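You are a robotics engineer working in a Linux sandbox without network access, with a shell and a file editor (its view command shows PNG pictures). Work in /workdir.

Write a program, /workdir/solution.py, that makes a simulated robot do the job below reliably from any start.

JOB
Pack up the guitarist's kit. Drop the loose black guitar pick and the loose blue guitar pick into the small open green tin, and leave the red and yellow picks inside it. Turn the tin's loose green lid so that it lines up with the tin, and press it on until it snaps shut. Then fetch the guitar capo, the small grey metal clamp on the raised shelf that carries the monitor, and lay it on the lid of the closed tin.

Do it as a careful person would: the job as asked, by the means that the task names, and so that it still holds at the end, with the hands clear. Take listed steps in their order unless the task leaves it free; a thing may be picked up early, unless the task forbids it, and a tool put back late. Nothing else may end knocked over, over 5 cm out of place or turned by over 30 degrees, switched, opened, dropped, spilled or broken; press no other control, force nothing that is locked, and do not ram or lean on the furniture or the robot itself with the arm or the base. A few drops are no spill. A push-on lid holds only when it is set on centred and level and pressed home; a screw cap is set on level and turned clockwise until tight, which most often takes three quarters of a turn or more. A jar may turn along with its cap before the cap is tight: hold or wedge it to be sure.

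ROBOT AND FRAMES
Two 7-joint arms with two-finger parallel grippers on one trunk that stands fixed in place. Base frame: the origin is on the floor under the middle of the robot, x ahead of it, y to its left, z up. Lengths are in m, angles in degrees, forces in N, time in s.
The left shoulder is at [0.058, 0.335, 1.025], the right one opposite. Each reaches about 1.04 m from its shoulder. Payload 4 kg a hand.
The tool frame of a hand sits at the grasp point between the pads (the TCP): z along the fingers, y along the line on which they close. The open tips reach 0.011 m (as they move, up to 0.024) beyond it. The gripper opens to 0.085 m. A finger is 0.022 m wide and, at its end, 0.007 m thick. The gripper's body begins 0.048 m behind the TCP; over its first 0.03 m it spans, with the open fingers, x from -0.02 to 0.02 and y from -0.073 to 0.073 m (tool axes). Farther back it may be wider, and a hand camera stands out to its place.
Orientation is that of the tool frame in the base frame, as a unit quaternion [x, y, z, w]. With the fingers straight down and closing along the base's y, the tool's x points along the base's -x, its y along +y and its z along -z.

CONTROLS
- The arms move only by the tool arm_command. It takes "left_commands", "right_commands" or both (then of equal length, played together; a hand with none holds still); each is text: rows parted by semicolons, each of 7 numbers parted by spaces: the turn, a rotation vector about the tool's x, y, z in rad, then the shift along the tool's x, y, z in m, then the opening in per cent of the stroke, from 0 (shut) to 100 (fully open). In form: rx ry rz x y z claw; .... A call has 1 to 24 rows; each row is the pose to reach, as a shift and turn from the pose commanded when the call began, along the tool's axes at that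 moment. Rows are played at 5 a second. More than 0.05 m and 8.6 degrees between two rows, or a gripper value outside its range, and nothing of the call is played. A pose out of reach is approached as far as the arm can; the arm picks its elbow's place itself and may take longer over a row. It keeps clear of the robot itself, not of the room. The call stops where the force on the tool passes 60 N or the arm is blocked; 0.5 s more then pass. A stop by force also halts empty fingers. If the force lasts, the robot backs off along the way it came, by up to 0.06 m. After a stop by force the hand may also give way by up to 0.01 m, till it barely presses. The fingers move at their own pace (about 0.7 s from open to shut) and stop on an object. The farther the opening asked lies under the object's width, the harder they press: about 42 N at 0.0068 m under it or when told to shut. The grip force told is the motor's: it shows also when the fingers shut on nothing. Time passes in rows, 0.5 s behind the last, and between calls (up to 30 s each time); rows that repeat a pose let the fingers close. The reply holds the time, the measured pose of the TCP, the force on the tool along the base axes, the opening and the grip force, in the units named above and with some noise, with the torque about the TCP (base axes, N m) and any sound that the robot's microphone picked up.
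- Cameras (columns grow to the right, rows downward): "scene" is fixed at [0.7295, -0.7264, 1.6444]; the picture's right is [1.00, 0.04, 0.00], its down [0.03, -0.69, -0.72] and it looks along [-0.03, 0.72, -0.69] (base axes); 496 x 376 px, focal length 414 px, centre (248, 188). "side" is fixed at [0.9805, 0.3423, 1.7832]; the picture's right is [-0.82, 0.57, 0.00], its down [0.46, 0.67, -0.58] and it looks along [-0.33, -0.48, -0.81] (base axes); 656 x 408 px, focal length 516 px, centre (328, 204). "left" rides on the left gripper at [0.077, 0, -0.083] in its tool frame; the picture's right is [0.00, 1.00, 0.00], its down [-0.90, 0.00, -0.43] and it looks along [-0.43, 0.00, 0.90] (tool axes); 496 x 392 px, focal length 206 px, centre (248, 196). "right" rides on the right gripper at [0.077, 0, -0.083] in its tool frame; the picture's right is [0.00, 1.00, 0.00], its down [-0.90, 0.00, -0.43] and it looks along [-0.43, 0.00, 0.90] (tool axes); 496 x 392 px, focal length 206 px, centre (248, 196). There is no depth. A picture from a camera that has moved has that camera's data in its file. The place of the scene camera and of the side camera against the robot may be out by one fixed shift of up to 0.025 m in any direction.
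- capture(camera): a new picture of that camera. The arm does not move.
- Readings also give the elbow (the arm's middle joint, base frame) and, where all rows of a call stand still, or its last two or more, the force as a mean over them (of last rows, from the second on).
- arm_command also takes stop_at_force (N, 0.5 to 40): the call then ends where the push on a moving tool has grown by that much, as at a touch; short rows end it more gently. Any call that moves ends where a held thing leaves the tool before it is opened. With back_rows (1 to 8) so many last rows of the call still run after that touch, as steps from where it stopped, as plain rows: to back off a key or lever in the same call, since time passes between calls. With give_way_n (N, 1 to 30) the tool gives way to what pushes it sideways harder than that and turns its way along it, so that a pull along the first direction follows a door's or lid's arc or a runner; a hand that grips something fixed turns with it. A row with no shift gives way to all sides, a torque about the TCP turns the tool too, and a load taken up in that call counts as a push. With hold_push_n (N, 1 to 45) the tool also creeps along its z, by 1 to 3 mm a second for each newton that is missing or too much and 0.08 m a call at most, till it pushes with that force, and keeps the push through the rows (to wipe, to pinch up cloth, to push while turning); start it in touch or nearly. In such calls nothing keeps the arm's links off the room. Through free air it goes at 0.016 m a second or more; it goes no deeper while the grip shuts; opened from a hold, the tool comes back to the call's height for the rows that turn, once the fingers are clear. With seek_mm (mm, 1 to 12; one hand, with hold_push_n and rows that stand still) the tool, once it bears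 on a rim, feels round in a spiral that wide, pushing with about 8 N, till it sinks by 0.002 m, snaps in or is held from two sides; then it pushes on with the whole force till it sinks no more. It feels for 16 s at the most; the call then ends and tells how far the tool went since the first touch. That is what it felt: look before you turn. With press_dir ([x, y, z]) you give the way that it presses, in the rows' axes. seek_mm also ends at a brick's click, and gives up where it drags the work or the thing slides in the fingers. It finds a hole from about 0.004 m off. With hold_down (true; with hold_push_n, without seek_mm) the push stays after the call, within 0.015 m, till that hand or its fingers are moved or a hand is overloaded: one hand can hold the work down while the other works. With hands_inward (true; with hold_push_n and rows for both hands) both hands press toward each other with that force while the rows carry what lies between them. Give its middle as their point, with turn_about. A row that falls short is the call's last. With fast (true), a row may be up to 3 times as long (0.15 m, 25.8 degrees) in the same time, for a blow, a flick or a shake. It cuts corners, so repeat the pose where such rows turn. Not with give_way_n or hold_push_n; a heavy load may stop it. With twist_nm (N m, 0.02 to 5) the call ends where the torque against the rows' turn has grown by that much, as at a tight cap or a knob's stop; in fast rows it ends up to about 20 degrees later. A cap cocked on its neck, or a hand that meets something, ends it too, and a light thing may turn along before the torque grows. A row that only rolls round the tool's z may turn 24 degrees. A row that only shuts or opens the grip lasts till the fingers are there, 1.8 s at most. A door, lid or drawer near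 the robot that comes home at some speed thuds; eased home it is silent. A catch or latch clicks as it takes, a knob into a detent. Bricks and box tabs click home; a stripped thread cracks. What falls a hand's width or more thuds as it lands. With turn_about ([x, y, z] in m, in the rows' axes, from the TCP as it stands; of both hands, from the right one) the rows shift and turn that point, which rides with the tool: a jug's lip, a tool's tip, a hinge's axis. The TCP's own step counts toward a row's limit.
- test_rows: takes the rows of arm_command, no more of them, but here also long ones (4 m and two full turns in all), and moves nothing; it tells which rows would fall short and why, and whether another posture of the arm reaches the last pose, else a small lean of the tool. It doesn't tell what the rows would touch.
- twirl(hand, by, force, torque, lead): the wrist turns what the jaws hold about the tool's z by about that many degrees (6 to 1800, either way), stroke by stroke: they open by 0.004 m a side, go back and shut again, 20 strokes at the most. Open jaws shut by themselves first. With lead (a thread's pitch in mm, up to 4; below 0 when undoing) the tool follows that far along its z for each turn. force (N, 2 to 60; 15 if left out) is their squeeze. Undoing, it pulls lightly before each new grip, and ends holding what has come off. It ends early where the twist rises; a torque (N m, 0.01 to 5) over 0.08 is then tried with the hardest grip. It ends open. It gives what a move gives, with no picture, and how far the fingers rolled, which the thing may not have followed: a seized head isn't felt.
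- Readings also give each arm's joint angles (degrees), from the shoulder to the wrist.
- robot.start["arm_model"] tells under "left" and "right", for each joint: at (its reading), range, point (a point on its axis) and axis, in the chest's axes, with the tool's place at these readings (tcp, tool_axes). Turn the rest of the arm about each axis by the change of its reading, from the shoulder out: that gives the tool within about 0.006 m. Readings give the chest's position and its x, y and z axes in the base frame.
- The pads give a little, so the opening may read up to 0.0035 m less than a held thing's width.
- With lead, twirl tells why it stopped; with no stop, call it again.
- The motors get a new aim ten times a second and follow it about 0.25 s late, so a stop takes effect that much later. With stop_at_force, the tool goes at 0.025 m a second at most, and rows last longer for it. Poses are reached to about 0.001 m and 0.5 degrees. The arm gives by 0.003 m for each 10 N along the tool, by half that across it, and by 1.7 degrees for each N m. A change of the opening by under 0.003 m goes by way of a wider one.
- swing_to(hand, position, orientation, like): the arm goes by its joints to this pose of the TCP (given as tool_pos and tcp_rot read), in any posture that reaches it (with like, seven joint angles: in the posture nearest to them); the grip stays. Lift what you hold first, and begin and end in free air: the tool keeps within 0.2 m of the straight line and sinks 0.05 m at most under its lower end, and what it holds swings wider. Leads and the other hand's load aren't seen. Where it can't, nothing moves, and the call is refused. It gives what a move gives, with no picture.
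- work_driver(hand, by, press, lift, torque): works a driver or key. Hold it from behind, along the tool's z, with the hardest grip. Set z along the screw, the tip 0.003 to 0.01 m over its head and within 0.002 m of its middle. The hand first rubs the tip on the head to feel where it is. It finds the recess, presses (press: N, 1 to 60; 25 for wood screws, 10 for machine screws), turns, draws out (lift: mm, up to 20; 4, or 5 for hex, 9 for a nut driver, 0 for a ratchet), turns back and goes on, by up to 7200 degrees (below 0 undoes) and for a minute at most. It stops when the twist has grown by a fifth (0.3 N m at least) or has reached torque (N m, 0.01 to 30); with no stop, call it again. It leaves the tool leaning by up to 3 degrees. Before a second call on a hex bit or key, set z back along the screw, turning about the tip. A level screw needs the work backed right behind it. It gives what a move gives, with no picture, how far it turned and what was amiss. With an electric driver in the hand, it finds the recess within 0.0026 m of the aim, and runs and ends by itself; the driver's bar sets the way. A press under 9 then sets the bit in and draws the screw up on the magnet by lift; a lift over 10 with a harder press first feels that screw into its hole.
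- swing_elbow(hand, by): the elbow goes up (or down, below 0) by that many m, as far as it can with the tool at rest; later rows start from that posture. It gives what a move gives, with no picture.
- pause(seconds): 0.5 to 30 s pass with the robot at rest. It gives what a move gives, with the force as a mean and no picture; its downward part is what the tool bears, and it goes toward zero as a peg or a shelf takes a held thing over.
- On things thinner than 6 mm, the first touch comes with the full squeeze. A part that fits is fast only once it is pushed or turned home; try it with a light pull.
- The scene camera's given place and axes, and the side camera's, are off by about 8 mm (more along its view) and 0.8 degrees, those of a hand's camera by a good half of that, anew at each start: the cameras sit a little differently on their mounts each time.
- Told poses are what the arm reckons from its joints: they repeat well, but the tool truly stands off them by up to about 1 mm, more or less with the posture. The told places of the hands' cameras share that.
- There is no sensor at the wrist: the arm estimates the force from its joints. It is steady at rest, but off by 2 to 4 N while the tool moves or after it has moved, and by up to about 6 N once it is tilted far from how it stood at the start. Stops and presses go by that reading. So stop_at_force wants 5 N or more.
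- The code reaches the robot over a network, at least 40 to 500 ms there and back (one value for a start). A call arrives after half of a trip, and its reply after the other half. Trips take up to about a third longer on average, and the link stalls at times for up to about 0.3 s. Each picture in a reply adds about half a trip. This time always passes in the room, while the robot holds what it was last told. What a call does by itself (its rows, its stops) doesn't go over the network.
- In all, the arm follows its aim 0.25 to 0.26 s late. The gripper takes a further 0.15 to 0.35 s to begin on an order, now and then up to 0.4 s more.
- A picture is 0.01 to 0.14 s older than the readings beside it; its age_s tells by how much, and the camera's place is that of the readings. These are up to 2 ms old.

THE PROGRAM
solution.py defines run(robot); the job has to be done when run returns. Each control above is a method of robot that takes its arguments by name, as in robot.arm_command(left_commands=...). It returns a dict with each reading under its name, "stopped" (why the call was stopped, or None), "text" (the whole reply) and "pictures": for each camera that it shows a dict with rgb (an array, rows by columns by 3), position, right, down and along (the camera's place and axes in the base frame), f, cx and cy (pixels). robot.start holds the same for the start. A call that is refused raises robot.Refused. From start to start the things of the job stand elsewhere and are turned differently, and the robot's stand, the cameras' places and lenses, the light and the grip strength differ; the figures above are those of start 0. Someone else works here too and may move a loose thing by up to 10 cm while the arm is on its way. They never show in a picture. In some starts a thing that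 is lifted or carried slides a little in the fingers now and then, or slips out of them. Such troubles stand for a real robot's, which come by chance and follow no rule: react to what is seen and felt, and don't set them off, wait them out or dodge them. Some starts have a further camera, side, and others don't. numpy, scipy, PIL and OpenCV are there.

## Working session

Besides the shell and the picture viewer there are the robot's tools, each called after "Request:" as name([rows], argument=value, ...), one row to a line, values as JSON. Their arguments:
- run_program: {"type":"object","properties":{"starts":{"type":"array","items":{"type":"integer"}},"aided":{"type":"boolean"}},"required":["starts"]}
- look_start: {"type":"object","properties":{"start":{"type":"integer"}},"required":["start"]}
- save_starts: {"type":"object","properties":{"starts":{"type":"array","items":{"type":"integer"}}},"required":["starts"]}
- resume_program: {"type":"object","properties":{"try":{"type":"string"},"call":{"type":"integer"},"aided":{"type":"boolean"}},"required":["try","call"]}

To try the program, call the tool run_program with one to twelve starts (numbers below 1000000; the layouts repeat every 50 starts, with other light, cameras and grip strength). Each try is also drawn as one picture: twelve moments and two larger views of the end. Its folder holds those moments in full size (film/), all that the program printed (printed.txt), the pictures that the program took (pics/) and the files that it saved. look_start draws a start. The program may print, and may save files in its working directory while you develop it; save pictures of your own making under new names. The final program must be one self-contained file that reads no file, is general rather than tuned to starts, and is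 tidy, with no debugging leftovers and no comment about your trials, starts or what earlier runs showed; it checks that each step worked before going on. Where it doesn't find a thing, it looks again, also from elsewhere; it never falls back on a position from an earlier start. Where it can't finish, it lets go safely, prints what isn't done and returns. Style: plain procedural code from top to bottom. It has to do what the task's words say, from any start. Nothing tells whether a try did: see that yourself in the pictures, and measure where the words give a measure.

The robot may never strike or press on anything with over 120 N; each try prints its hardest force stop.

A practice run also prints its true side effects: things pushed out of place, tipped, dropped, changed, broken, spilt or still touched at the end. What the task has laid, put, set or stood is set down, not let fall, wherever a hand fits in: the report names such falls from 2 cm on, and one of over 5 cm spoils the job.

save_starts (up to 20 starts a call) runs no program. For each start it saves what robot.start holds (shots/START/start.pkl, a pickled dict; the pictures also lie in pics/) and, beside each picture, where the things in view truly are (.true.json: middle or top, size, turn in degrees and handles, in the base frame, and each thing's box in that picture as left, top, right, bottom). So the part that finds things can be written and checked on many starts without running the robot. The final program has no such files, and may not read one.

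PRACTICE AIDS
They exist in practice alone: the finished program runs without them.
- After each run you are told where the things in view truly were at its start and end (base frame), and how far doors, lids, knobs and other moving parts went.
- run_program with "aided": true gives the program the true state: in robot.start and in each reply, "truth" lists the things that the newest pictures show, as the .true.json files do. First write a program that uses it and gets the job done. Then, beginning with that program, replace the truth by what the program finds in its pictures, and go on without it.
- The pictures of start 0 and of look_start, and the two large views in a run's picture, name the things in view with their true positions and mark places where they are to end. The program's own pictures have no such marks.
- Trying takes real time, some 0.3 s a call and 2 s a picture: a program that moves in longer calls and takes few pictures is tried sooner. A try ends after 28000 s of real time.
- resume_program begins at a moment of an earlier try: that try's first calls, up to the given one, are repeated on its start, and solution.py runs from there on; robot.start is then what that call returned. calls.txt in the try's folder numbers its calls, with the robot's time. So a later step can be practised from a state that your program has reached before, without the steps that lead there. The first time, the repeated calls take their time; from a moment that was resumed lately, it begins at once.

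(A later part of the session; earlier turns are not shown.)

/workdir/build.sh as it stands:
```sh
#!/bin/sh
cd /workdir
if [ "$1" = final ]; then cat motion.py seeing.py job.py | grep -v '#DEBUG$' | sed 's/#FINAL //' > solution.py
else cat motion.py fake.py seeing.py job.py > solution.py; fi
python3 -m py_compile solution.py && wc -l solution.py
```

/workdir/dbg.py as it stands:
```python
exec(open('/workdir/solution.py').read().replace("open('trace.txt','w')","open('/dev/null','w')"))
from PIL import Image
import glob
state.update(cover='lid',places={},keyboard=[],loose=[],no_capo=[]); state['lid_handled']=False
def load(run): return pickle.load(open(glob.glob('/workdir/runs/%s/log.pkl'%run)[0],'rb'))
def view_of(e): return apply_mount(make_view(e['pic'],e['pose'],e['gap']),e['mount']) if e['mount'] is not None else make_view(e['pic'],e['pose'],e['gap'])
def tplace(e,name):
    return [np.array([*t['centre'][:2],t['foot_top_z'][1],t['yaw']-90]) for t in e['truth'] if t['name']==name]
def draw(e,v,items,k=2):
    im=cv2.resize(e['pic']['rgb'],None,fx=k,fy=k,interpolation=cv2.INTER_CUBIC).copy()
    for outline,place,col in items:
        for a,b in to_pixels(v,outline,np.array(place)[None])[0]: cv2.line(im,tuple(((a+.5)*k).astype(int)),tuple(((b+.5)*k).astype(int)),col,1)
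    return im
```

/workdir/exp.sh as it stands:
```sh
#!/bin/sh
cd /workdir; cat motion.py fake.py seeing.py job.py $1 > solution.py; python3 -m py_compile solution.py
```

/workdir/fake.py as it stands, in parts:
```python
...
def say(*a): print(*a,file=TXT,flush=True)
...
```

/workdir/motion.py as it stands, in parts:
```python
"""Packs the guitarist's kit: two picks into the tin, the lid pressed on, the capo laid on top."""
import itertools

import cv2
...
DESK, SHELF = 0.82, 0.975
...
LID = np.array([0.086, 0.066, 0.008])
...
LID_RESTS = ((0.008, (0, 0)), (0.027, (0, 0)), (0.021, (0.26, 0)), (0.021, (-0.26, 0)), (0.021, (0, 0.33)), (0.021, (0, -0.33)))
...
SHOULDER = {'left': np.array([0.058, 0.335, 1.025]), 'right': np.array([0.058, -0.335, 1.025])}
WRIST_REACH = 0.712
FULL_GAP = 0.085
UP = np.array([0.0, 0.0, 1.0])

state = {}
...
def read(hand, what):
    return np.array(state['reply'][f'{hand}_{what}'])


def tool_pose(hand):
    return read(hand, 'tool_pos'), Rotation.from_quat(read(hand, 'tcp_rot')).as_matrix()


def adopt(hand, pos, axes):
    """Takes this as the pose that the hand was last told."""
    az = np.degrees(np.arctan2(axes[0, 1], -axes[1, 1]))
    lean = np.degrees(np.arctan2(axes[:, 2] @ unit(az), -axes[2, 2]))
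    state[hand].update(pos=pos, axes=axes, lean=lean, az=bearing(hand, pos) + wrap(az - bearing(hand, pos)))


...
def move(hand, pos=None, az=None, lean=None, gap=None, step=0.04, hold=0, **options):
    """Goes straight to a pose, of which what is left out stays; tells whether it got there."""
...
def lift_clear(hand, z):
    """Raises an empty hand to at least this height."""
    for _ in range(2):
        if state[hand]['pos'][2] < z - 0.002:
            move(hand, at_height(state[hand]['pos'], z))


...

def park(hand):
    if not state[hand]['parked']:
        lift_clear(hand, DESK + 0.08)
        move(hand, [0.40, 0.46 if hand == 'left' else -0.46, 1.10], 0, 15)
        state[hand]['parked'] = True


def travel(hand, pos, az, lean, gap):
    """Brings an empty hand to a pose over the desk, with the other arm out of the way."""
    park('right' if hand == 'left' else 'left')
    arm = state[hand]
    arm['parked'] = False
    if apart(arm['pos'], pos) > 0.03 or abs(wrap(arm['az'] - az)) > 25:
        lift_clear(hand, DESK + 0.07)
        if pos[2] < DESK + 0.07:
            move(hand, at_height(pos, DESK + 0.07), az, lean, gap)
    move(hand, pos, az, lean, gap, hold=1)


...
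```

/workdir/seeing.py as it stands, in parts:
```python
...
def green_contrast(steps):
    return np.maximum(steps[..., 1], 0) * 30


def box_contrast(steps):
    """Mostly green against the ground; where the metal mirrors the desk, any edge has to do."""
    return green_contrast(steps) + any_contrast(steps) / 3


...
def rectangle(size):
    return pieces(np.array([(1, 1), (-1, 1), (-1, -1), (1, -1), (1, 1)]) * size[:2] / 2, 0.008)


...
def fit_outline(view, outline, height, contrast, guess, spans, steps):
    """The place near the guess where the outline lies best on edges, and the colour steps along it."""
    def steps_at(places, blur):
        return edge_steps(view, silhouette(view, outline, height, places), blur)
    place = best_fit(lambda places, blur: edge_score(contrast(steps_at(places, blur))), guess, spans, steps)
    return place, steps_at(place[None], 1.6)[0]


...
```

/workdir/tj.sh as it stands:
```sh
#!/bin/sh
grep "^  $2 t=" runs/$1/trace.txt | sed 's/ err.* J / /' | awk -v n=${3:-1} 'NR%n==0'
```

```bash
cd /workdir; ./tj.sh 043_start79 l 1 | tail -70; python3 - <<'E'
import pickle
s=pickle.load(open('shots/0/start.pkl','rb'))
print(s.keys())
print(s['arm_model'])
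E
```

```text
  l t=261 [0.6033 0.0851 0.8719] -2 12 [175, -52, 123, 84, 57, 63, -62]
  l t=266 [0.6033 0.0851 0.89  ] -2 12 [175, -51, 122, 83, 56, 65, -60]
  l t=267 [ 0.5631 -0.0487  0.89  ] 3 12 [175, -69, 93, 80, 80, 88, -75]
  l t=268 [ 0.5631 -0.0487  0.8749] 3 12 [175, -68, 94, 80, 79, 87, -75]
  l t=273 [ 0.5614 -0.0496  0.8549] 4 12 [176, -68, 94, 80, 79, 87, -75]
  l t=274 [ 0.5726 -0.0147  0.8587] -0 12 [175, -68, 94, 81, 79, 86, -76]
  l t=275 [0.5917 0.0441 0.8901] 0 12 [175, -68, 94, 81, 79, 86, -76]
  l t=276 [0.5917 0.0441 0.9   ] 0 12 [175, -67, 94, 80, 78, 87, -75]
  l t=279 [0.4  0.46 1.1 ] 0 15 [97, -54, 51, 102, 52, 100, -40]
  l t=291 [0.6033 0.0851 0.89  ] -2 12 [170, -63, 102, 83, 72, 79, -68]
  l t=292 [0.6033 0.0851 0.8719] -2 12 [170, -64, 102, 84, 74, 77, -70]
  l t=296 [0.6033 0.0851 0.89  ] -2 12 [170, -62, 102, 83, 72, 78, -68]
  l t=298 [ 0.5631 -0.0487  0.89  ] 3 12 [175, -68, 94, 80, 80, 87, -75]
  l t=298 [ 0.5631 -0.0487  0.8749] 3 12 [175, -68, 94, 80, 80, 87, -75]
  l t=303 [ 0.5616 -0.0499  0.8549] 4 12 [176, -68, 94, 80, 80, 87, -75]
  l t=304 [ 0.5722 -0.0171  0.8573] -0 12 [175, -68, 94, 81, 80, 86, -76]
  l t=305 [0.5915 0.0428 0.8893] 0 12 [175, -68, 94, 81, 80, 86, -76]
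  l t=306 [0.5915 0.0428 0.9   ] 0 12 [175, -68, 92, 80, 80, 88, -76]
  l t=309 [0.4  0.46 1.1 ] 0 15 [97, -54, 51, 103, 52, 100, -40]
  l t=320 [0.6034 0.0855 0.89  ] -2 12 [170, -62, 102, 83, 72, 78, -68]
  l t=321 [0.6034 0.0855 0.8719] -2 12 [170, -64, 103, 84, 73, 76, -69]
  l t=325 [0.6034 0.0855 0.89  ] -2 12 [170, -62, 102, 83, 72, 78, -68]
  l t=326 [ 0.5632 -0.0486  0.89  ] 3 12 [175, -68, 94, 80, 79, 86, -75]
  l t=327 [ 0.5632 -0.0486  0.8749] 3 12 [175, -68, 94, 80, 79, 86, -75]
  l t=332 [ 0.5618 -0.05    0.8549] 4 12 [175, -68, 94, 80, 79, 86, -75]
  l t=332 [ 0.5724 -0.0173  0.8575] 0 12 [175, -68, 94, 80, 79, 86, -76]
  l t=334 [0.593  0.0437 0.8896] 1 12 [175, -68, 94, 80, 79, 86, -76]
  l t=335 [0.593  0.0437 0.9   ] 1 12 [175, -66, 96, 80, 76, 85, -75]
  l t=338 [0.4  0.46 1.1 ] 0 15 [97, -54, 50, 103, 53, 100, -40]
  l t=350 [0.6035 0.0849 0.89  ] -2 12 [170, -63, 101, 83, 72, 78, -68]
  l t=351 [0.6035 0.0849 0.8719] -2 12 [170, -64, 102, 84, 74, 77, -70]
  l t=355 [0.6035 0.0849 0.89  ] -2 12 [170, -62, 101, 83, 72, 78, -68]
  l t=357 [ 0.5633 -0.0489  0.89  ] 3 12 [175, -72, 89, 81, 84, 91, -76]
  l t=358 [ 0.5633 -0.0489  0.8749] 3 12 [176, -69, 93, 81, 80, 87, -76]
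  l t=360 [ 0.5615 -0.0499  0.8549] 4 12 [175, -68, 94, 81, 80, 86, -76]
  l t=361 [ 0.5711 -0.0196  0.8565] 0 13 [175, -68, 94, 81, 80, 86, -76]
  l t=362 [0.5903 0.041  0.8896] 0 13 [175, -68, 94, 81, 80, 86, -76]
  l t=363 [0.5903 0.041  0.9   ] 0 13 [175, -68, 92, 80, 80, 88, -76]
  l t=367 [0.4  0.46 1.1 ] 0 15 [97, -54, 51, 102, 52, 100, -40]
  l t=380 [0.6036 0.0851 0.89  ] -2 12 [170, -62, 102, 83, 72, 78, -68]
  l t=382 [0.6036 0.0851 0.8719] -2 12 [170, -64, 103, 84, 73, 76, -69]
  l t=386 [0.6036 0.0851 0.89  ] -2 12 [170, -62, 102, 83, 72, 78, -68]
  l t=387 [ 0.5634 -0.0487  0.89  ] 3 12 [175, -69, 92, 80, 80, 88, -75]
  l t=388 [ 0.5634 -0.0487  0.8749] 3 12 [175, -69, 92, 80, 80, 88, -75]
  l t=392 [ 0.561  -0.0501  0.8549] 4 12 [175, -69, 92, 80, 80, 88, -75]
  l t=393 [ 0.5717 -0.0175  0.8577] -0 12 [175, -68, 94, 80, 79, 86, -75]
  l t=395 [0.5924 0.0429 0.8908] 0 12 [176, -68, 94, 80, 79, 87, -75]
  l t=395 [0.5924 0.0429 0.9   ] 0 12 [176, -69, 93, 80, 80, 88, -76]
  l t=399 [0.4  0.46 1.1 ] 0 15 [98, -56, 50, 104, 54, 101, -41]
  l t=412 [0.6036 0.0853 0.89  ] -2 12 [170, -64, 100, 84, 74, 79, -69]
  l t=413 [0.6036 0.0853 0.8719] -2 12 [170, -65, 102, 85, 76, 77, -70]
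  l t=418 [0.6036 0.0853 0.89  ] -2 12 [170, -64, 100, 84, 75, 79, -70]
  l t=419 [ 0.5633 -0.0486  0.89  ] 3 12 [175, -69, 94, 82, 81, 86, -76]
  l t=420 [ 0.5633 -0.0486  0.8749] 3 12 [175, -69, 94, 81, 80, 86, -76]
  l t=424 [ 0.5615 -0.0497  0.8549] 4 12 [175, -69, 94, 81, 80, 86, -76]
  l t=425 [ 0.571  -0.0188  0.8538] 0 12 [176, -69, 94, 81, 80, 86, -77]
  l t=427 [0.5904 0.0425 0.8815] 1 12 [175, -69, 94, 81, 80, 86, -77]
  l t=428 [0.5904 0.0425 0.89  ] 1 12 [176, -68, 94, 80, 80, 87, -76]
  l t=429 [0.5904 0.0425 0.9   ] 1 12 [175, -68, 93, 80, 79, 87, -76]
  l t=432 [0.4  0.46 1.1 ] 0 15 [98, -55, 50, 102, 53, 101, -40]
  l t=444 [0.6036 0.0853 0.89  ] -2 12 [170, -63, 101, 83, 73, 79, -68]
  l t=445 [0.6036 0.0853 0.8719] -2 12 [170, -64, 102, 84, 74, 77, -69]
  l t=449 [0.6036 0.0853 0.89  ] -2 12 [170, -63, 101, 83, 73, 79, -68]
  l t=451 [ 0.5634 -0.0486  0.89  ] 3 12 [175, -70, 91, 80, 82, 89, -76]
  l t=452 [ 0.5634 -0.0486  0.8749] 3 12 [175, -70, 91, 80, 81, 89, -76]
  l t=454 [ 0.5612 -0.0499  0.8549] 4 12 [175, -70, 91, 81, 82, 88, -76]
  l t=455 [ 0.5722 -0.0177  0.8576] 0 12 [175, -70, 91, 81, 82, 88, -76]
  l t=456 [0.5925 0.0418 0.8902] 0 12 [175, -70, 91, 80, 82, 89, -76]
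  l t=457 [0.5925 0.0418 0.9   ] 0 12 [175, -68, 92, 79, 80, 89, -75]
  l t=460 [0.4  0.46 1.1 ] 0 15 [97, -54, 50, 103, 52, 101, -41]
dict_keys(['stopped', 'text', 'time', 'left_tool_pos', 'left_tcp_rot', 'left_force', 'left_wrist_torque', 'left_finger_gap', 'left_finger_force', 'left_joint angles', 'left_elbow', 'right_tool_pos', 'right_tcp_rot', 'right_force', 'right_wrist_torque', 'right_finger_gap', 'right_finger_force', 'right_joint angles', 'right_elbow', 'chest position', 'chest axes', 'pictures', 'arm_model'])
{'left': {'at': [-16.8, 9.87, -42.6, 78.38, 6.66, 94.22, 155.12], 'range': [[-175.0, 175.0], [-126.0, 126.0], [-175.0, 175.0], [2.0, 145.0], [-175.0, 175.0], [-117.0, 117.0], [-175.0, 175.0]], 'point': [[0.06, 0.33, -0.1284], [0.0584, 0.3351, 0.0], [0.0911, 0.3517, 0.2073], [0.1229, 0.3564, 0.4153], [0.3088, 0.2632, 0.4316], [0.4046, 0.2186, 0.4395], [0.4046, 0.2183, 0.2721]], 'axis': [[0.0, 0.0, -1.0], [-0.289, 0.9573, 0.0], [0.1641, 0.0495, 0.9852], [0.4257, 0.8974, -0.116], [0.9047, -0.4195, 0.0749], [0.4207, 0.9072, -0.0004], [0.0009, -0.0009, -1.0]], 'slides': [False, False, False, False, False, False, False], 'tcp': [0.4048, 0.2182, 0.13], 'tool_axes': [[-1.0, 0.0, -0.0009], [0.0, 1.0, -0.0009], [0.0009, -0.0009, -1.0]]}, 'right': {'at': [17.88, 1.76, -12.86, 80.71, 0.39, 97.57, 149.31], 'range': [[-175.0, 175.0], [-126.0, 126.0], [-175.0, 175.0], [2.0, 145.0], [-175.0, 175.0], [-117.0, 117.0], [-175.0, 175.0]], 'point': [[0.06, -0.33, -0.1284], [0.0617, -0.3351, 0.0], [0.0698, -0.3392, 0.2103], [0.0727, -0.3317, 0.4206], [0.2471, -0.2208, 0.4481], [0.3373, -0.1671, 0.4621], [0.3373, -0.1669, 0.2946]], 'axis': [[0.0, 0.0, 1.0], [-0.307, 0.9517, 0.0], [-0.0293, -0.0095, -0.9995], [-0.511, 0.8596, 0.0069], [-0.8526, -0.5057, -0.1318], [-0.5102, 0.8601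, 0.0001], [0.0, -0.0001, 1.0]], 'slides': [False, False, False, False, False, False, False], 'tcp': [0.3373, -0.1669, 0.1526], 'tool_axes': [[-1.0, 0.0002, 0.0], [0.0002, 1.0, 0.0001], [0.0, 0.0001, -1.0]]}}
```

```bash
cd /workdir; ./tj.sh 043_start79 l 1 | head -60; echo; ./tj.sh 043_start79 r 3 | head -30; cat runs/043_start79/calls.txt | head -5
```

```text
  l t=112 [0.47  0.27  0.955] -0 25 [44, 7, 36, 126, 0, 24, -9]
  l t=113 [0.58  0.27  0.955] 0 25 [32, 21, 31, 107, -17, 31, 8]
  l t=115 [0.68  0.25  0.955] -0 30 [27, 31, 27, 93, -21, 30, 8]
  l t=120 [0.4  0.46 1.1 ] 0 15 [14, -5, 37, 102, -3, 68, 24]
  l t=138 [0.6032 0.0859 0.89  ] -2 12 [39, 40, 22, 82, -13, 50, -13]
  l t=140 [0.6032 0.0859 0.8719] -2 12 [39, 42, 22, 83, -14, 47, -13]
  l t=142 [0.6032 0.0859 0.89  ] -2 12 [39, 40, 22, 82, -13, 50, -14]
  l t=143 [0.628  0.1987 0.89  ] 0 12 [27, 38, 21, 85, -14, 48, -4]
  l t=144 [0.628  0.1987 0.8749] 0 12 [27, 39, 20, 86, -14, 46, -4]
  l t=146 [0.6295 0.1995 0.8549] 0 12 [26, 41, 20, 87, -15, 43, -3]
  l t=148 [0.6295 0.1995 0.8399] 0 12 [26, 42, 19, 88, -15, 41, -3]
  l t=150 [0.6295 0.1995 0.8399] 0 12 [26, 42, 19, 88, -15, 41, -3]
  l t=151 [0.6295 0.1995 0.8739] 0 12 [26, 40, 20, 86, -14, 46, -4]
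  l t=153 [0.5311 0.0883 0.8739] -3 12 [45, 34, 23, 97, -12, 41, -16]
  l t=155 [0.5508 0.0968 0.8739] -3 12 [42, 36, 22, 94, -12, 42, -14]
  l t=157 [0.5508 0.0968 0.8739] -3 12 [42, 36, 22, 94, -12, 42, -14]
  l t=159 [0.5508 0.0968 0.8739] -3 12 [42, 36, 22, 94, -12, 42, -14]
  l t=160 [0.5508 0.0968 0.8739] -3 12 [42, 36, 22, 94, -12, 42, -14]
  l t=161 [0.5508 0.0968 0.89  ] -3 12 [42, 34, 22, 93, -12, 44, -14]
  l t=163 [0.52  0.12  0.955] -30 20 [32, 20, 12, 105, -11, 37, 16]
  l t=165 [0.5421 0.0955 0.89  ] -7 12 [42, 33, 20, 95, -11, 43, -12]
  l t=166 [0.5421 0.0955 0.8749] -7 12 [41, 34, 20, 96, -11, 40, -12]
  l t=169 [0.5434 0.0955 0.8879] -6 12 [42, 33, 20, 95, -11, 43, -12]
  l t=173 [0.5278 0.0977 0.8599] -6 12 [43, 34, 21, 100, -13, 37, -11]
  l t=175 [0.5278 0.0977 0.8449] -6 12 [42, 36, 20, 101, -13, 35, -11]
  l t=177 [0.5278 0.0977 0.8449] -6 12 [42, 36, 20, 101, -13, 35, -11]
  l t=178 [0.5278 0.0977 0.8739] -6 12 [43, 33, 21, 99, -12, 39, -12]
  l t=180 [0.54   0.22   0.8739] -6 12 [26, 29, 18, 106, -13, 35, 4]
  l t=183 [0.54 0.22 0.82] -6 12 [25, 32, 16, 107, -14, 31, 6]
  l t=184 [0.5396 0.2199 0.8442] -6 12 [25, 32, 16, 107, -14, 31, 6]
  l t=185 [0.5396 0.2199 0.89  ] -6 12 [27, 28, 18, 104, -12, 38, 3]
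  l t=187 [0.47  0.27  0.955] -0 25 [38, 7, 28, 125, 3, 24, -13]
  l t=191 [0.6    0.0841 0.89  ] -2 12 [39, 40, 20, 82, -11, 50, -16]
  l t=192 [0.6    0.0841 0.8719] -2 12 [38, 41, 20, 83, -11, 47, -16]
  l t=196 [0.6    0.0841 0.89  ] -2 12 [39, 40, 20, 82, -11, 50, -16]
  l t=198 [0.555  0.2172 0.89  ] -6 12 [25, 29, 16, 102, -10, 39, 1]
  l t=199 [0.555  0.2172 0.8749] -6 12 [25, 30, 16, 103, -11, 36, 2]
  l t=202 [0.5562 0.2169 0.8549] -6 12 [24, 32, 15, 104, -12, 33, 2]
  l t=203 [0.5562 0.2169 0.8399] -6 12 [24, 34, 14, 104, -12, 31, 3]
  l t=205 [0.5562 0.2169 0.8399] -6 12 [24, 34, 14, 104, -12, 31, 3]
  l t=207 [0.5562 0.2169 0.8739] -6 12 [24, 30, 16, 102, -11, 36, 2]
  l t=209 [0.5165 0.0869 0.8739] -2 12 [46, 33, 22, 99, -10, 39, -20]
  l t=211 [0.5701 0.0769 0.8739] -2 12 [42, 38, 20, 88, -11, 44, -18]
  l t=213 [0.5701 0.0769 0.8739] -2 12 [42, 38, 20, 88, -11, 44, -18]
  l t=214 [0.5701 0.0769 0.8739] -2 12 [42, 38, 20, 88, -11, 44, -18]
  l t=216 [0.5701 0.0769 0.8739] -2 12 [42, 38, 20, 88, -11, 44, -18]
  l t=217 [0.5701 0.0769 0.89  ] -2 12 [42, 37, 21, 88, -10, 47, -18]
  l t=219 [0.52  0.12  0.955] -30 20 [30, 19, 9, 105, -9, 37, 14]
  l t=223 [0.5561 0.0718 0.89  ] 3 42 [76, 40, 50, 116, -10, 4, -36]
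  l t=224 [0.5561 0.0718 0.889 ] 3 42 [76, 40, 50, 116, -10, 4, -36]
  l t=229 [0.5404 0.0704 0.861 ] 4 42 [78, 43, 48, 119, -12, 0, -38]
  l t=231 [0.5404 0.0704 0.846 ] 4 42 [76, 45, 47, 119, -13, -3, -38]
  l t=233 [0.5404 0.0704 0.846 ] 4 42 [77, 45, 47, 119, -13, -2, -38]
  l t=234 [0.5404 0.0704 0.875 ] 4 42 [79, 42, 51, 118, -12, 2, -37]
  l t=236 [ 0.54  -0.05   0.875] 4 42 [88, 52, 55, 100, -16, 19, -45]
  l t=239 [ 0.54 -0.05  0.82] 4 42 [86, 54, 53, 101, -18, 16, -45]
  l t=240 [ 0.5412 -0.0503  0.8445] 4 42 [87, 55, 53, 100, -18, 16, -45]
  l t=241 [ 0.5412 -0.0503  0.89  ] 4 42 [88, 50, 56, 99, -15, 22, -44]
  l t=242 [ 0.5412 -0.0503  0.9   ] 4 42 [89, 50, 57, 99, -15, 23, -44]
  l t=247 [0.4  0.46 1.1 ] 0 15 [78, -34, 62, 103, 35, 80, -18]

  r t=124 [ 0.58  -0.03   0.955] 0 25 [23, 33, -23, 87, 38, 48, -63]
  r t=251 [ 0.47  -0.03   0.955] 0 25 [27, 24, -27, 103, 43, 47, -79]
  r t=288 [ 0.4  -0.46  1.1 ] 0 15 [-17, -3, 9, 102, -7, 68, 28]
  r t=342 [ 0.47  -0.03   0.955] 0 25 [31, 23, -21, 103, 40, 45, -77]
  r t=376 [ 0.4  -0.46  1.1 ] 0 15 [-18, -3, 9, 102, -7, 68, 28]
  r t=436 [ 0.47  -0.03   0.955] 0 25 [31, 23, -22, 103, 40, 46, -76]
1 5.4 s arm_command
2 6.2 s arm_command
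3 11.7 s arm_command
4 12.8 s arm_command
5 12.9 s capture
```

```bash
cd /workdir; python3 - <<'E'
s=open('motion.py').read()
s=s.replace("""FULL_GAP = 0.085
""","""# Joint angles of an arm with its elbow up and nothing twisted.
EASY_POSTURE = [0, 5, 0, 100, 0, 68, 0]
FULL_GAP = 0.085
""")
s=s.replace('''def park(hand):
    if not state[hand]['parked']:
        lift_clear(hand, DESK + 0.08)
        move(hand, [0.40, 0.46 if hand == 'left' else -0.46, 1.10], 0, 15)
        state[hand]['parked'] = True
''','''def twist(hand):
    """How far the joints that turn the upper arm about itself have wound up."""
    return abs(read(hand, 'joint angles')[[0, 2]]).max()


def park(hand):
    """Takes a hand off the desk, and there unwinds the arm if it needs that."""
    if not state[hand]['parked']:
        lift_clear(hand, DESK + 0.08)
        move(hand, [0.40, 0.46 if hand == 'left' else -0.46, 1.10], 0, 15)
        state[hand]['parked'] = True
        if twist(hand) > 50:
            with contextlib.suppress(state['robot'].Refused):
                state['reply'] = state['robot'].swing_to(hand=hand, position=read(hand, 'tool_pos').tolist(),
                                                         orientation=read(hand, 'tcp_rot').tolist(), like=EASY_POSTURE)
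            say('UNWIND', hand, state['reply']['text'][:200], read(hand, 'joint angles'))#DEBUG
            adopt(hand, *tool_pose(hand))
''')
s=s.replace("""    park('right' if hand == 'left' else 'left')
    arm = state[hand]
""","""    park('right' if hand == 'left' else 'left')
    if twist(hand) > 110:
        park(hand)
    arm = state[hand]
""")
s=s.replace("import itertools\n","import contextlib\nimport itertools\n")
open('motion.py','w').write(s)
E
cat > e17.py <<'E'

def run(robot):
    state.update(robot=robot, reply=robot.start, snapped=False)
    for hand in SHOULDER:
        state[hand] = {'gap': FULL_GAP, 'parked': False}
        adopt(hand, *tool_pose(hand))
    print(robot.start['left_joint angles'],robot.start['left_elbow'])
    travel('left',np.array([0.5605,-0.0216,0.89]),-2,12,FULL_GAP); print(state['reply']['text'])
    park('left');print(state['reply']['text'])
E
./exp.sh e17.py
```

```text
(no output)
```

Request:
resume_program(try="040_start79", call=147, aided=true)

```text
start 79: the program ran to its end; ended at 267 s after 7 calls; force stops 0; side effects: none; picture: runs/045_start79/film.png
truly, at the start (base frame, m): guitar pick middle [0.516, 0.038, 0.821], turned -156.0 degrees; pick tin middle [0.602, 0.082, 0.83], turned 87.0 degrees; guitar pick middle [0.831, 0.098, 0.821], turned 140.0 degrees; guitar capo middle [0.988, -0.308, 0.987], turned -93.0 degrees; tin lid middle [0.63, 0.2, 0.824], turned -90.0 degrees; guitar pick middle [0.583, 0.085, 0.825], turned 177.0 degrees; guitar pick middle [0.619, 0.083, 0.825], turned 177.0 degrees
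truly, at the end (base frame, m): guitar pick middle [0.602, 0.085, 0.825], turned -142.0 degrees; pick tin middle [0.602, 0.084, 0.83], turned 87.0 degrees; guitar pick middle [0.603, 0.084, 0.827], turned 154.0 degrees; guitar capo middle [0.988, -0.308, 0.987], turned -93.0 degrees; tin lid middle [0.56, -0.022, 0.824], turned -92.0 degrees; gel wrist rest middle [0.596, -0.61, 0.828]; keypad zero key middle [0.71, -0.472, 0.827], slid to -0.0 (shut 0.0, open 0.002); pop filter middle [0.378, -0.865, 1.02], turned to -0.0 degrees (shut 0.0, open -60.0); forward arrow key middle [0.71, -0.44, 0.827], slid to -0.0 (shut 0.0, open 0.002); down arrow key middle [0.71, -0.421, 0.827], slid to -0.0 (shut 0.0, open 0.002); keypad dot key middle [0.71, -0.499, 0.827], slid to -0.0 (shut 0.0, open 0.002); back arrow key middle [0.71, -0.403, 0.827], slid to -0.0 (shut 0.0, open 0.002); second ctrl key middle [0.71, -0.376, 0.827], slid to -0.0 (shut 0.0, open 0.002); keypad enter key middle [0.719, -0.517, 0.827], slid to -0.0 (shut 0.0, open 0.002); second fn key middle [0.71, -0.353, 0.827], slid to -0.0 (shut 0.0, open 0.002); keypad one key middle [0.728, -0.462, 0.827], slid to -0.0 (shut 0.0, open 0.002)
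truly, parts that move: ctrl key slides from 0 (shut) to 2 (open) mm: -0 at the start, -0 to -0 on the way, -0 at the end; shift key slides from 0 (shut) to 2 (open) mm: -0 at the start, -0 to -0 on the way, -0 at the end; caps key slides from 0 (shut) to 2 (open) mm: -0 at the start, -0 to -0 on the way, -0 at the end; fn key slides from 0 (shut) to 2 (open) mm: -0 at the start, -0 to -0 on the way, -0 at the end; tab key slides from 0 (shut) to 2 (open) mm: -0 at the start, -0 to -0 on the way, -0 at the end; grave key slides from 0 (shut) to 2 (open) mm: -0 at the start, -0 to -0 on the way, -0 at the end; letter z key slides from 0 (shut) to 2 (open) mm: -0 at the start, -0 to -0 on the way, -0 at the end; letter a key slides from 0 (shut) to 2 (open) mm: -0 at the start, -0 to -0 on the way, -0 at the end
[175.1, -51.4, 121.3, 82.7, 56.3, 65.2, -60.5] [0.3859, 0.343, 1.2911]
time: 261.7
left_tool_pos: [0.5604, -0.0211, 0.889]
left_tcp_rot: [0.995, -0.017, 0.102, -0.002]
left_force: [2.3, 2.3, -0.2]
left_wrist_torque: [-0.44, -0.05, -0.18]
left_finger_gap: 0.0852
left_finger_force: 0.0
left_joint angles: [39.8, 42.0, 2.3, 75.5, 7.1, 53.5, -40.1]
left_elbow: [0.28, 0.154, 1.337]
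right_tool_pos: [0.4002, -0.4605, 1.0998]
right_tcp_rot: [0.991, 0.001, 0.131, -0.001]
right_force: [0.7, 0.9, 0.5]
right_wrist_torque: [-0.11, 0.2, -0.04]
right_finger_gap: 0.0852
right_finger_force: 0.1
right_joint angles: [-25.2, -2.8, 1.7, 101.3, -7.2, 68.2, 28.9]
right_elbow: [0.0401, -0.3261, 1.4451]
left joints allow a turn about the tool's z of: [250.0, -180.0]
chest position: [0.0001, 0.0, 1.0249]
chest axes: [[1.0, -0.0001, 0.0], [0.0001, 1.0, 0.0], [0.0, 0.0, 1.0]]
time: 266.7
left_tool_pos: [0.4002, 0.4602, 1.1004]
left_tcp_rot: [0.992, 0.0, 0.127, -0.002]
left_force: [0.4, 0.9, -0.6]
left_wrist_torque: [-0.21, 0.0, -0.12]
left_finger_gap: 0.0852
left_finger_force: 0.0
left_joint angles: [-3.7, -3.4, 21.5, 101.4, -5.1, 68.6, 26.6]
left_elbow: [0.037, 0.334, 1.4453]
right_tool_pos: [0.4002, -0.4604, 1.0997]
right_tcp_rot: [0.991, 0.001, 0.131, -0.001]
right_force: [1.2, 1.3, 1.2]
right_wrist_torque: [-0.15, 0.14, 0.01]
right_finger_gap: 0.0852
right_finger_force: 0.1
right_joint angles: [-25.2, -2.7, 1.7, 101.2, -7.2, 68.2, 28.9]
right_elbow: [0.0401, -0.3261, 1.4451]
left joints allow a turn about the tool's z of: [150.0, -200.0]
chest position: [0.0001, 0.0, 1.0249]
chest axes: [[1.0, 0.0, 0.0], [0.0, 1.0, 0.0], [0.0, 0.0, 1.0]]
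```

```bash
cd /workdir; cat runs/045_start79/trace.txt | cut -c1-260; cat runs/045_start79/calls.txt | tail -8
```

```text
  r t=250 [ 0.4  -0.46  1.1 ] 0 15 err [ 0.2 -0.5 -0.3] F [-1.3, -0.1, 0.5] g 0.0852 0.0    J [-25, -3, 2, 101, -7, 68, 29]
  l t=251 [0.6016 0.0843 0.9   ] -2 12 err [ 0.8  0.1 -0.3] F [-1.0, 1.8, -1.3] g 0.0852 0.1    J [174, -51, 120, 82, 56, 66, -60]
  l t=254 [0.4  0.46 1.1 ] 0 15 err [ 0.5  0.  -0.1] F [0.0, 0.1, -1.8] g 0.0852 0.0    J [81, -37, 63, 102, 37, 82, -20]
UNWIND left time: 258.1
left_tool_pos: [0.4007, 0.4598, 1.0995]
left_tcp_rot: [0.991, -0.003, 0.131, 0.002]
left_force: [0.2, 1.3, 0.4]
left_wrist_torque: [-0.16, 0.03, 0.09]
left_finger_gap: 0.0852
left_finger_f [  1.6  -3.8  26.8 101.9  -5.3  68.   27.1]
  l t=262 [ 0.5605 -0.0216  0.89  ] -2 12 err [-0.1  0.5 -1. ] F [2.3, 2.3, -0.2] g 0.0852 0.0    J [40, 42, 2, 76, 7, 54, -40]
  l t=263 [ 0.5605 -0.0216  0.9   ] -2 12 err [ 0.6  0.9 -0.6] F [1.0, 2.7, -1.5] g 0.0852 0.1    J [40, 41, 2, 75, 7, 55, -40]
  l t=267 [0.4  0.46 1.1 ] 0 15 err [0.2 0.2 0.4] F [0.4, 0.9, -0.6] g 0.0852 0.0    J [-4, -3, 22, 101, -5, 69, 27]
147 248.9 s arm_command
148 249.7 s arm_command
149 250.6 s arm_command
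150 253.6 s arm_command
151 258.1 s swing_to
152 261.7 s arm_command
153 262.6 s arm_command
154 266.7 s arm_command
```

```bash
cd /workdir; python3 - <<'E'
s=open('motion.py').read()
old=s[s.index("def park(hand):"):s.index("def travel(")]
new='''def unwind(hand):
    """Swings the arm into an easy posture with the hand staying where it is."""
    arm = state[hand]
    with contextlib.suppress(state['robot'].Refused):
        state['reply'] = state['robot'].swing_to(hand=hand, position=arm['pos'].tolist(), like=EASY_POSTURE,
                                                 orientation=Rotation.from_matrix(arm['axes']).as_quat().tolist())
        say('UNWIND', hand, state['reply']['stopped'], read(hand, 'joint angles'))#DEBUG
        if state['reply']['stopped']:
            adopt(hand, *tool_pose(hand))


def park(hand):
    if not state[hand]['parked']:
        lift_clear(hand, DESK + 0.08)
        move(hand, [0.40, 0.46 if hand == 'left' else -0.46, 1.10], 0, 15)
        state[hand]['parked'] = True
        if twist(hand) > 50:
            unwind(hand)


'''
s=s.replace(old,new)
open('motion.py','w').write(s)
E
./exp.sh e17.py
```

```text
(no output)
```

Request:
resume_program(try="040_start79", call=147, aided=true)

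```text
start 79: the program ran to its end; ended at 266 s after 7 calls; force stops 0; side effects: none; picture: runs/046_start79/film.png
truly, at the start (base frame, m): guitar pick middle [0.516, 0.038, 0.821], turned -156.0 degrees; pick tin middle [0.602, 0.082, 0.83], turned 87.0 degrees; guitar pick middle [0.831, 0.098, 0.821], turned 140.0 degrees; guitar capo middle [0.988, -0.308, 0.987], turned -93.0 degrees; tin lid middle [0.63, 0.2, 0.824], turned -90.0 degrees; guitar pick middle [0.583, 0.085, 0.825], turned 177.0 degrees; guitar pick middle [0.619, 0.083, 0.825], turned 177.0 degrees
truly, at the end (base frame, m): guitar pick middle [0.602, 0.085, 0.825], turned -142.0 degrees; pick tin middle [0.602, 0.084, 0.83], turned 87.0 degrees; guitar pick middle [0.603, 0.084, 0.827], turned 154.0 degrees; guitar capo middle [0.988, -0.308, 0.987], turned -93.0 degrees; tin lid middle [0.56, -0.022, 0.824], turned -92.0 degrees; gel wrist rest middle [0.596, -0.61, 0.828]; keypad zero key middle [0.71, -0.472, 0.827], slid to -0.0 (shut 0.0, open 0.002); forward arrow key middle [0.71, -0.44, 0.827], slid to -0.0 (shut 0.0, open 0.002); pop filter middle [0.378, -0.865, 1.02], turned to -0.0 degrees (shut 0.0, open -60.0); down arrow key middle [0.71, -0.421, 0.827], slid to -0.0 (shut 0.0, open 0.002); keypad dot key middle [0.71, -0.499, 0.827], slid to -0.0 (shut 0.0, open 0.002); back arrow key middle [0.71, -0.403, 0.827], slid to -0.0 (shut 0.0, open 0.002); second ctrl key middle [0.71, -0.376, 0.827], slid to -0.0 (shut 0.0, open 0.002); keypad enter key middle [0.719, -0.517, 0.827], slid to -0.0 (shut 0.0, open 0.002); second fn key middle [0.71, -0.353, 0.827], slid to -0.0 (shut 0.0, open 0.002); keypad one key middle [0.728, -0.462,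 0.827], slid to -0.0 (shut 0.0, open 0.002)
truly, parts that move: ctrl key slides from 0 (shut) to 2 (open) mm: -0 at the start, -0 to -0 on the way, -0 at the end; shift key slides from 0 (shut) to 2 (open) mm: -0 at the start, -0 to -0 on the way, -0 at the end; caps key slides from 0 (shut) to 2 (open) mm: -0 at the start, -0 to -0 on the way, -0 at the end; fn key slides from 0 (shut) to 2 (open) mm: -0 at the start, -0 to -0 on the way, -0 at the end; tab key slides from 0 (shut) to 2 (open) mm: -0 at the start, -0 to -0 on the way, -0 at the end; grave key slides from 0 (shut) to 2 (open) mm: -0 at the start, -0 to -0 on the way, -0 at the end; letter z key slides from 0 (shut) to 2 (open) mm: -0 at the start, -0 to -0 on the way, -0 at the end; letter a key slides from 0 (shut) to 2 (open) mm: -0 at the start, -0 to -0 on the way, -0 at the end
[175.1, -51.4, 121.3, 82.7, 56.3, 65.2, -60.5] [0.3859, 0.343, 1.2911]
time: 261.7
left_tool_pos: [0.56, -0.0217, 0.8894]
left_tcp_rot: [0.994, -0.016, 0.105, 0.0]
left_force: [2.5, 2.6, 0.1]
left_wrist_torque: [-0.49, 0.0, -0.16]
left_finger_gap: 0.0852
left_finger_force: 0.0
left_joint angles: [40.2, 41.7, 2.7, 76.0, 6.9, 52.7, -40.1]
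left_elbow: [0.2779, 0.153, 1.339]
right_tool_pos: [0.4002, -0.4604, 1.0998]
right_tcp_rot: [0.991, 0.001, 0.131, -0.001]
right_force: [0.6, 0.6, 0.5]
right_wrist_torque: [-0.06, 0.16, -0.03]
right_finger_gap: 0.0852
right_finger_force: 0.1
right_joint angles: [-25.2, -2.8, 1.7, 101.3, -7.2, 68.2, 28.9]
right_elbow: [0.0401, -0.3261, 1.4451]
left joints allow a turn about the tool's z of: [250.0, -180.0]
chest position: [0.0001, 0.0, 1.0249]
chest axes: [[1.0, -0.0001, 0.0], [0.0001, 1.0, 0.0], [0.0, 0.0, 1.0]]
time: 266.1
left_tool_pos: [0.4, 0.4607, 1.1007]
left_tcp_rot: [0.992, -0.001, 0.13, -0.001]
left_force: [0.3, 0.2, -0.5]
left_wrist_torque: [-0.15, -0.08, -0.11]
left_finger_gap: 0.0852
left_finger_force: 0.0
left_joint angles: [-3.4, -3.5, 22.0, 101.6, -5.4, 68.3, 27.0]
left_elbow: [0.036, 0.334, 1.4453]
right_tool_pos: [0.4003, -0.4603, 1.0997]
right_tcp_rot: [0.991, 0.001, 0.131, -0.001]
right_force: [0.8, 1.1, 1.0]
right_wrist_torque: [-0.16, 0.1, 0.06]
right_finger_gap: 0.0852
right_finger_force: 0.1
right_joint angles: [-25.2, -2.7, 1.7, 101.2, -7.2, 68.2, 28.9]
right_elbow: [0.0401, -0.3261, 1.4451]
left joints allow a turn about the tool's z of: [150.0, -200.0]
chest position: [0.0001, 0.0, 1.0249]
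chest axes: [[1.0, 0.0001, 0.0], [-0.0001, 1.0, 0.0001], [0.0, -0.0001, 1.0]]
```

```bash
cd /workdir; grep -v "^  [lr] t=" runs/044_start72/trace.txt | cut -c1-200 | head -70; cat t19.py
```

```text
LOOK 0 left survey
LOOK 1 left survey
LOOK 2 left survey
MOUNT left [-0.0068  0.001   0.0107 -0.325 ]
LOOK 3 right survey
LOOK 4 right survey
LOOK 5 right survey
MOUNT right [-0.0033 -0.0034 -0.0044 -0.525 ]
   saw tin [ 0.6765 -0.02    0.84   56.0938] off [ 0.5 -2. ] z 0.0 turn 0.1 tilt 0
   saw lid [ 0.6296  0.2002  0.828  -0.3125] off [-0.4  0.2] z 1.0 turn -0.3 tilt 0
KEYBOARD [(array([ 0.7577, -0.327 ,  0.829 ,  0.    ]), (np.float64(0.11549999999999583), 0.44))]
LID ('right', np.float64(-0.3125), np.float64(56.09375), 27)
LOOK 6 right inspect
   saw tin [ 0.676  -0.0184  0.84   56.25  ] off [ 0.  -0.4] z 0.0 turn 0.2 tilt 0
LOOK 7 right inspect
   saw lid [ 0.6312  0.199   0.828  -0.1562] off [ 1.2 -1. ] z 1.0 turn -0.2 tilt 0
LOOK 8 right bring_lid
   saw lid [ 0.6198 -0.1027  0.8602 56.3125] off [-0.2 -0.7] z -1.8 turn 0.3 tilt 1
DROP 0.06367767505196587
SEARCH lid
LOOK 9 right lookouts
   saw lid [ 0.6198 -0.0592  0.847  49.3125] off [-0.2 -0.2] z -4.0 turn -3.7 tilt 13
LID ('right', np.float64(49.3125), np.float64(56.25), 12)
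LOOK 10 right inspect
   saw lid [ 0.6211 -0.0592  0.841  52.5   ] off [ 1.1 -0.2] z -10.0 turn -0.5 tilt 13
SEARCH lid
LOOK 11 right lookouts
   saw tin [ 0.6797 -0.0191  0.84   56.7188] off [ 3.7 -1.1] z 0.0 turn 0.7 tilt 0
   saw lid [ 0.5822 -0.0978  0.828  51.875 ] off [ 2.2 -1.8] z 1.0 turn -0.1 tilt 0
LID ('right', np.float64(51.875), np.float64(56.71875), 12)
LOOK 12 right inspect
   saw tin [ 0.6761 -0.019   0.84   55.9375] off [ 0.1 -1. ] z 0.0 turn -0.1 tilt 0
LOOK 13 right inspect
   saw lid [ 0.5802 -0.0965  0.828  51.875 ] off [ 0.2 -0.5] z 1.0 turn -0.1 tilt 0
LOOK 14 right bring_lid
   saw lid [ 0.6198 -0.1038  0.8595 56.1875] off [-0.2 -0.8] z -2.5 turn 0.2 tilt 0
DROP 0.016918974653332506
SEARCH lid
LOOK 15 right lookouts
LOOK 16 right lookouts
   saw lid [ 0.661  -0.033   0.847  55.3125] off [ 2. -1.] z -7.0 turn -0.7 tilt 8
LID ('right', np.float64(55.3125), np.float64(55.9375), 12)
LOOK 17 right inspect
SEARCH lid
LOOK 18 right lookouts
   saw lid [ 0.6603 -0.0327  0.841  55.875 ] off [ 1.3 -0.7] z -13.0 turn -0.1 tilt 8
LID ('right', np.float64(55.875), np.float64(55.9375), 12)
LOOK 19 right inspect
SEARCH lid
LOOK 20 right lookouts
LOOK 21 right lookouts
   saw lid [ 0.6609 -0.0334  0.847  55.6875] off [ 1.9 -1.4] z -7.0 turn -0.3 tilt 8
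LID ('right', np.float64(55.6875), np.float64(55.9375), 12)
LOOK 22 right inspect
SEARCH lid
LOOK 23 right lookouts
LOOK 24 right lookouts
   saw lid [ 0.661  -0.0334  0.847  55.5   ] off [ 2.  -1.4] z -7.0 turn -0.5 tilt 8
LID ('right', np.float64(55.5), np.float64(55.9375), 12)
LOOK 25 right inspect
SEARCH lid
LOOK 26 right lookouts
LOOK 27 right lookouts
   saw lid [ 0.6606 -0.033   0.847  55.6875] off [ 1.6 -1. ] z -7.0 turn -0.3 tilt 8
LID ('right', np.float64(55.6875), np.float64(55.9375), 12)
LOOK 28 right inspect
SEARCH lid
LOOK 29 right lookouts
   saw lid [ 0.6601 -0.0325  0.841  55.875 ] off [ 1.1 -0.5] z -13.0 turn -0.1 tilt 8
LID ('right', np.float64(55.875), np.float64(55.9375), 12)
exec(open('/workdir/dbg.py').read())
import sys
L=load(sys.argv[1])
ims=[L[int(i)]['pic']['rgb'] for i in sys.argv[2:]]
while len(ims)%3: ims.append(ims[0]*0)
im=np.vstack([np.hstack(ims[i:i+3]) for i in range(0,len(ims),3)])
im=(255*(im/255.)**0.7).astype(np.uint8)
Image.fromarray(im).save('v/a.png')
```

```bash
cd /workdir; cat dbg.py; python3 t19.py 044_start72 16 17 18
```

```text
exec(open('/workdir/solution.py').read().replace("open('trace.txt','w')","open('/dev/null','w')"))
from PIL import Image
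import glob
state.update(cover='lid',places={},keyboard=[],loose=[],no_capo=[]); state['lid_handled']=False
def load(run): return pickle.load(open(glob.glob('/workdir/runs/%s/log.pkl'%run)[0],'rb'))
def view_of(e): return apply_mount(make_view(e['pic'],e['pose'],e['gap']),e['mount']) if e['mount'] is not None else make_view(e['pic'],e['pose'],e['gap'])
def tplace(e,name):
    return [np.array([*t['centre'][:2],t['foot_top_z'][1],t['yaw']-90]) for t in e['truth'] if t['name']==name]
def draw(e,v,items,k=2):
    im=cv2.resize(e['pic']['rgb'],None,fx=k,fy=k,interpolation=cv2.INTER_CUBIC).copy()
    for outline,place,col in items:
        for a,b in to_pixels(v,outline,np.array(place)[None])[0]: cv2.line(im,tuple(((a+.5)*k).astype(int)),tuple(((b+.5)*k).astype(int)),col,1)
    return im
```

View /workdir/v/a.png

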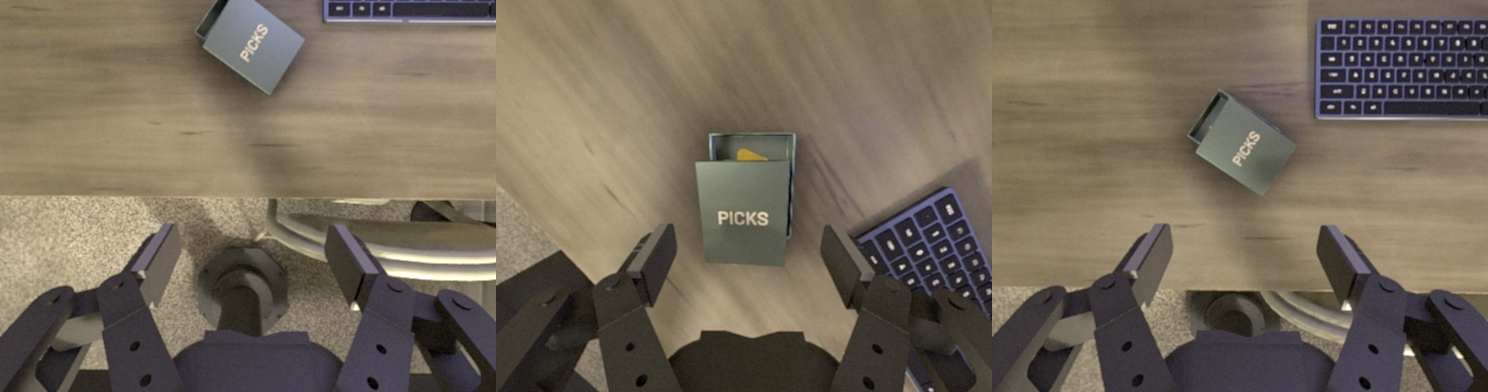

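```bash
cd /workdir; ./build.sh; cat > t31.py <<'E'
exec(open('/workdir/dbg.py').read())
L=load('044_start72')
state['lid_handled']=True
for i in (16,17,19,22):
    e=L[i]; v=view_of(e)
    t=[t for t in e['truth'] if t['name']=='tin lid'][0]
    print(i,t['centre'],t['foot_top_z'],t['tilt'],t['yaw'])
    for z,slope in LID_RESTS+((0.028,(0.14,0)),(0.028,(-0.14,0)),(0.028,(0,0.14)),(0.028,(0,-0.14))):
        outline=rectangle(LID)
        place, steps = fit_outline(v, np.dstack([outline, outline @ slope]), LID[2], box_contrast, [*t['centre'][:2],DESK+z,0], (0.032, 0.032, 0, 90), (0.004, 0.004, 1, 6))
        print('  ',z,slope,place,np.isfinite(steps[:, 1]).mean().round(2), (box_contrast(steps) > 1.3).mean().round(2), (green_contrast(steps) > 1.3).mean().round(2))
E
python3 t31.py
```

```text
1275 solution.py
16 [0.659, -0.032, 0.842] [0.831, 0.854] 8 -34.0
   0.008 (0, 0) [  0.672   -0.0484   0.828  -33.375 ] 0.92 0.47 0.47
   0.027 (0, 0) [ 0.661  -0.033   0.847  55.3125] 0.87 0.87 0.71
   0.021 (0.26, 0) [ 0.6638 -0.0323  0.841  60.5625] 0.84 0.63 0.53
   0.021 (-0.26, 0) [  0.6608  -0.044    0.841  -31.875 ] 1.0 0.68 0.68
   0.021 (0, 0.33) [ 0.6594 -0.0305  0.841  54.9375] 1.0 0.55 0.47
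   0.021 (0, -0.33) [ 0.6671 -0.0363  0.841  54.5625] 0.79 0.5 0.5
   0.028 (0.14, 0) [ 0.6608 -0.033   0.848  58.3125] 0.84 0.84 0.74
   0.028 (-0.14, 0) [ 0.6595 -0.0336  0.848  51.375 ] 0.92 0.74 0.66
   0.028 (0, 0.14) [ 0.6583 -0.0312  0.848  55.5   ] 0.95 0.61 0.5
   0.028 (0, -0.14) [ 0.6618 -0.0331  0.848  55.3125] 0.84 0.71 0.55
17 [0.659, -0.032, 0.842] [0.831, 0.854] 8 -34.0
   0.008 (0, 0) [  0.675   -0.0059   0.828  -34.3125] 1.0 0.55 0.47
   0.027 (0, 0) [ 0.6591 -0.0326  0.847  56.625 ] 1.0 0.74 0.53
   0.021 (0.26, 0) [ 0.6584 -0.0324  0.841  55.5   ] 1.0 0.61 0.42
   0.021 (-0.26, 0) [ 0.6663 -0.0279  0.841  51.1875] 1.0 0.66 0.58
   0.021 (0, 0.33) [ 0.6613 -0.0353  0.841  54.75  ] 1.0 0.68 0.42
   0.021 (0, -0.33) [ 0.6561 -0.0309  0.841  58.6875] 1.0 0.76 0.63
   0.028 (0.14, 0) [ 0.6599 -0.0324  0.848  55.5   ] 1.0 0.92 0.79
   0.028 (-0.14, 0) [ 0.6656 -0.0263  0.848  51.9375] 1.0 0.63 0.55
   0.028 (0, 0.14) [ 0.66   -0.0329  0.848  56.4375] 1.0 0.74 0.5
   0.028 (0, -0.14) [ 0.6611 -0.0275  0.848  57.    ] 1.0 0.76 0.61
19 [0.659, -0.032, 0.842] [0.831, 0.854] 8 -34.0
   0.008 (0, 0) [ 0.6765 -0.02    0.828  54.75  ] 1.0 0.61 0.55
   0.027 (0, 0) [ 0.6584 -0.0329  0.847  56.0625] 1.0 0.68 0.45
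   0.021 (0.26, 0) [ 0.655  -0.0376  0.841  54.1875] 1.0 0.66 0.58
   0.021 (-0.26, 0) [ 0.6663 -0.0276  0.841  50.8125] 1.0 0.66 0.63
   0.021 (0, 0.33) [ 0.6611 -0.0353  0.841  54.75  ] 1.0 0.66 0.34
   0.021 (0, -0.33) [ 0.6559 -0.0311  0.841  59.25  ] 1.0 0.76 0.66
   0.028 (0.14, 0) [ 0.6598 -0.0331  0.848  56.25  ] 1.0 0.92 0.82
   0.028 (-0.14, 0) [ 0.6655 -0.0258  0.848  51.5625] 1.0 0.63 0.55
   0.028 (0, 0.14) [ 0.6593 -0.0334  0.848  55.875 ] 1.0 0.68 0.5
   0.028 (0, -0.14) [ 0.6616 -0.028   0.848  58.875 ] 1.0 0.68 0.58
22 [0.659, -0.032, 0.842] [0.831, 0.854] 8 -34.0
   0.008 (0, 0) [  0.6748  -0.006    0.828  -34.125 ] 1.0 0.53 0.5
   0.027 (0, 0) [ 0.6588 -0.0326  0.847  56.25  ] 1.0 0.74 0.5
   0.021 (0.26, 0) [ 0.6555 -0.0373  0.841  54.375 ] 1.0 0.71 0.61
   0.021 (-0.26, 0) [ 0.6661 -0.0281  0.841  52.6875] 1.0 0.61 0.55
   0.021 (0, 0.33) [ 0.6614 -0.0348  0.841  54.9375] 1.0 0.68 0.42
   0.021 (0, -0.33) [ 0.656  -0.031   0.841  58.6875] 1.0 0.76 0.66
   0.028 (0.14, 0) [ 0.6595 -0.0324  0.848  55.5   ] 1.0 0.92 0.82
   0.028 (-0.14, 0) [ 0.6653 -0.0263  0.848  54.375 ] 1.0 0.63 0.58
   0.028 (0, 0.14) [ 0.6595 -0.033   0.848  55.875 ] 1.0 0.74 0.45
   0.028 (0, -0.14) [ 0.6616 -0.0283  0.848  58.875 ] 1.0 0.71 0.61
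```

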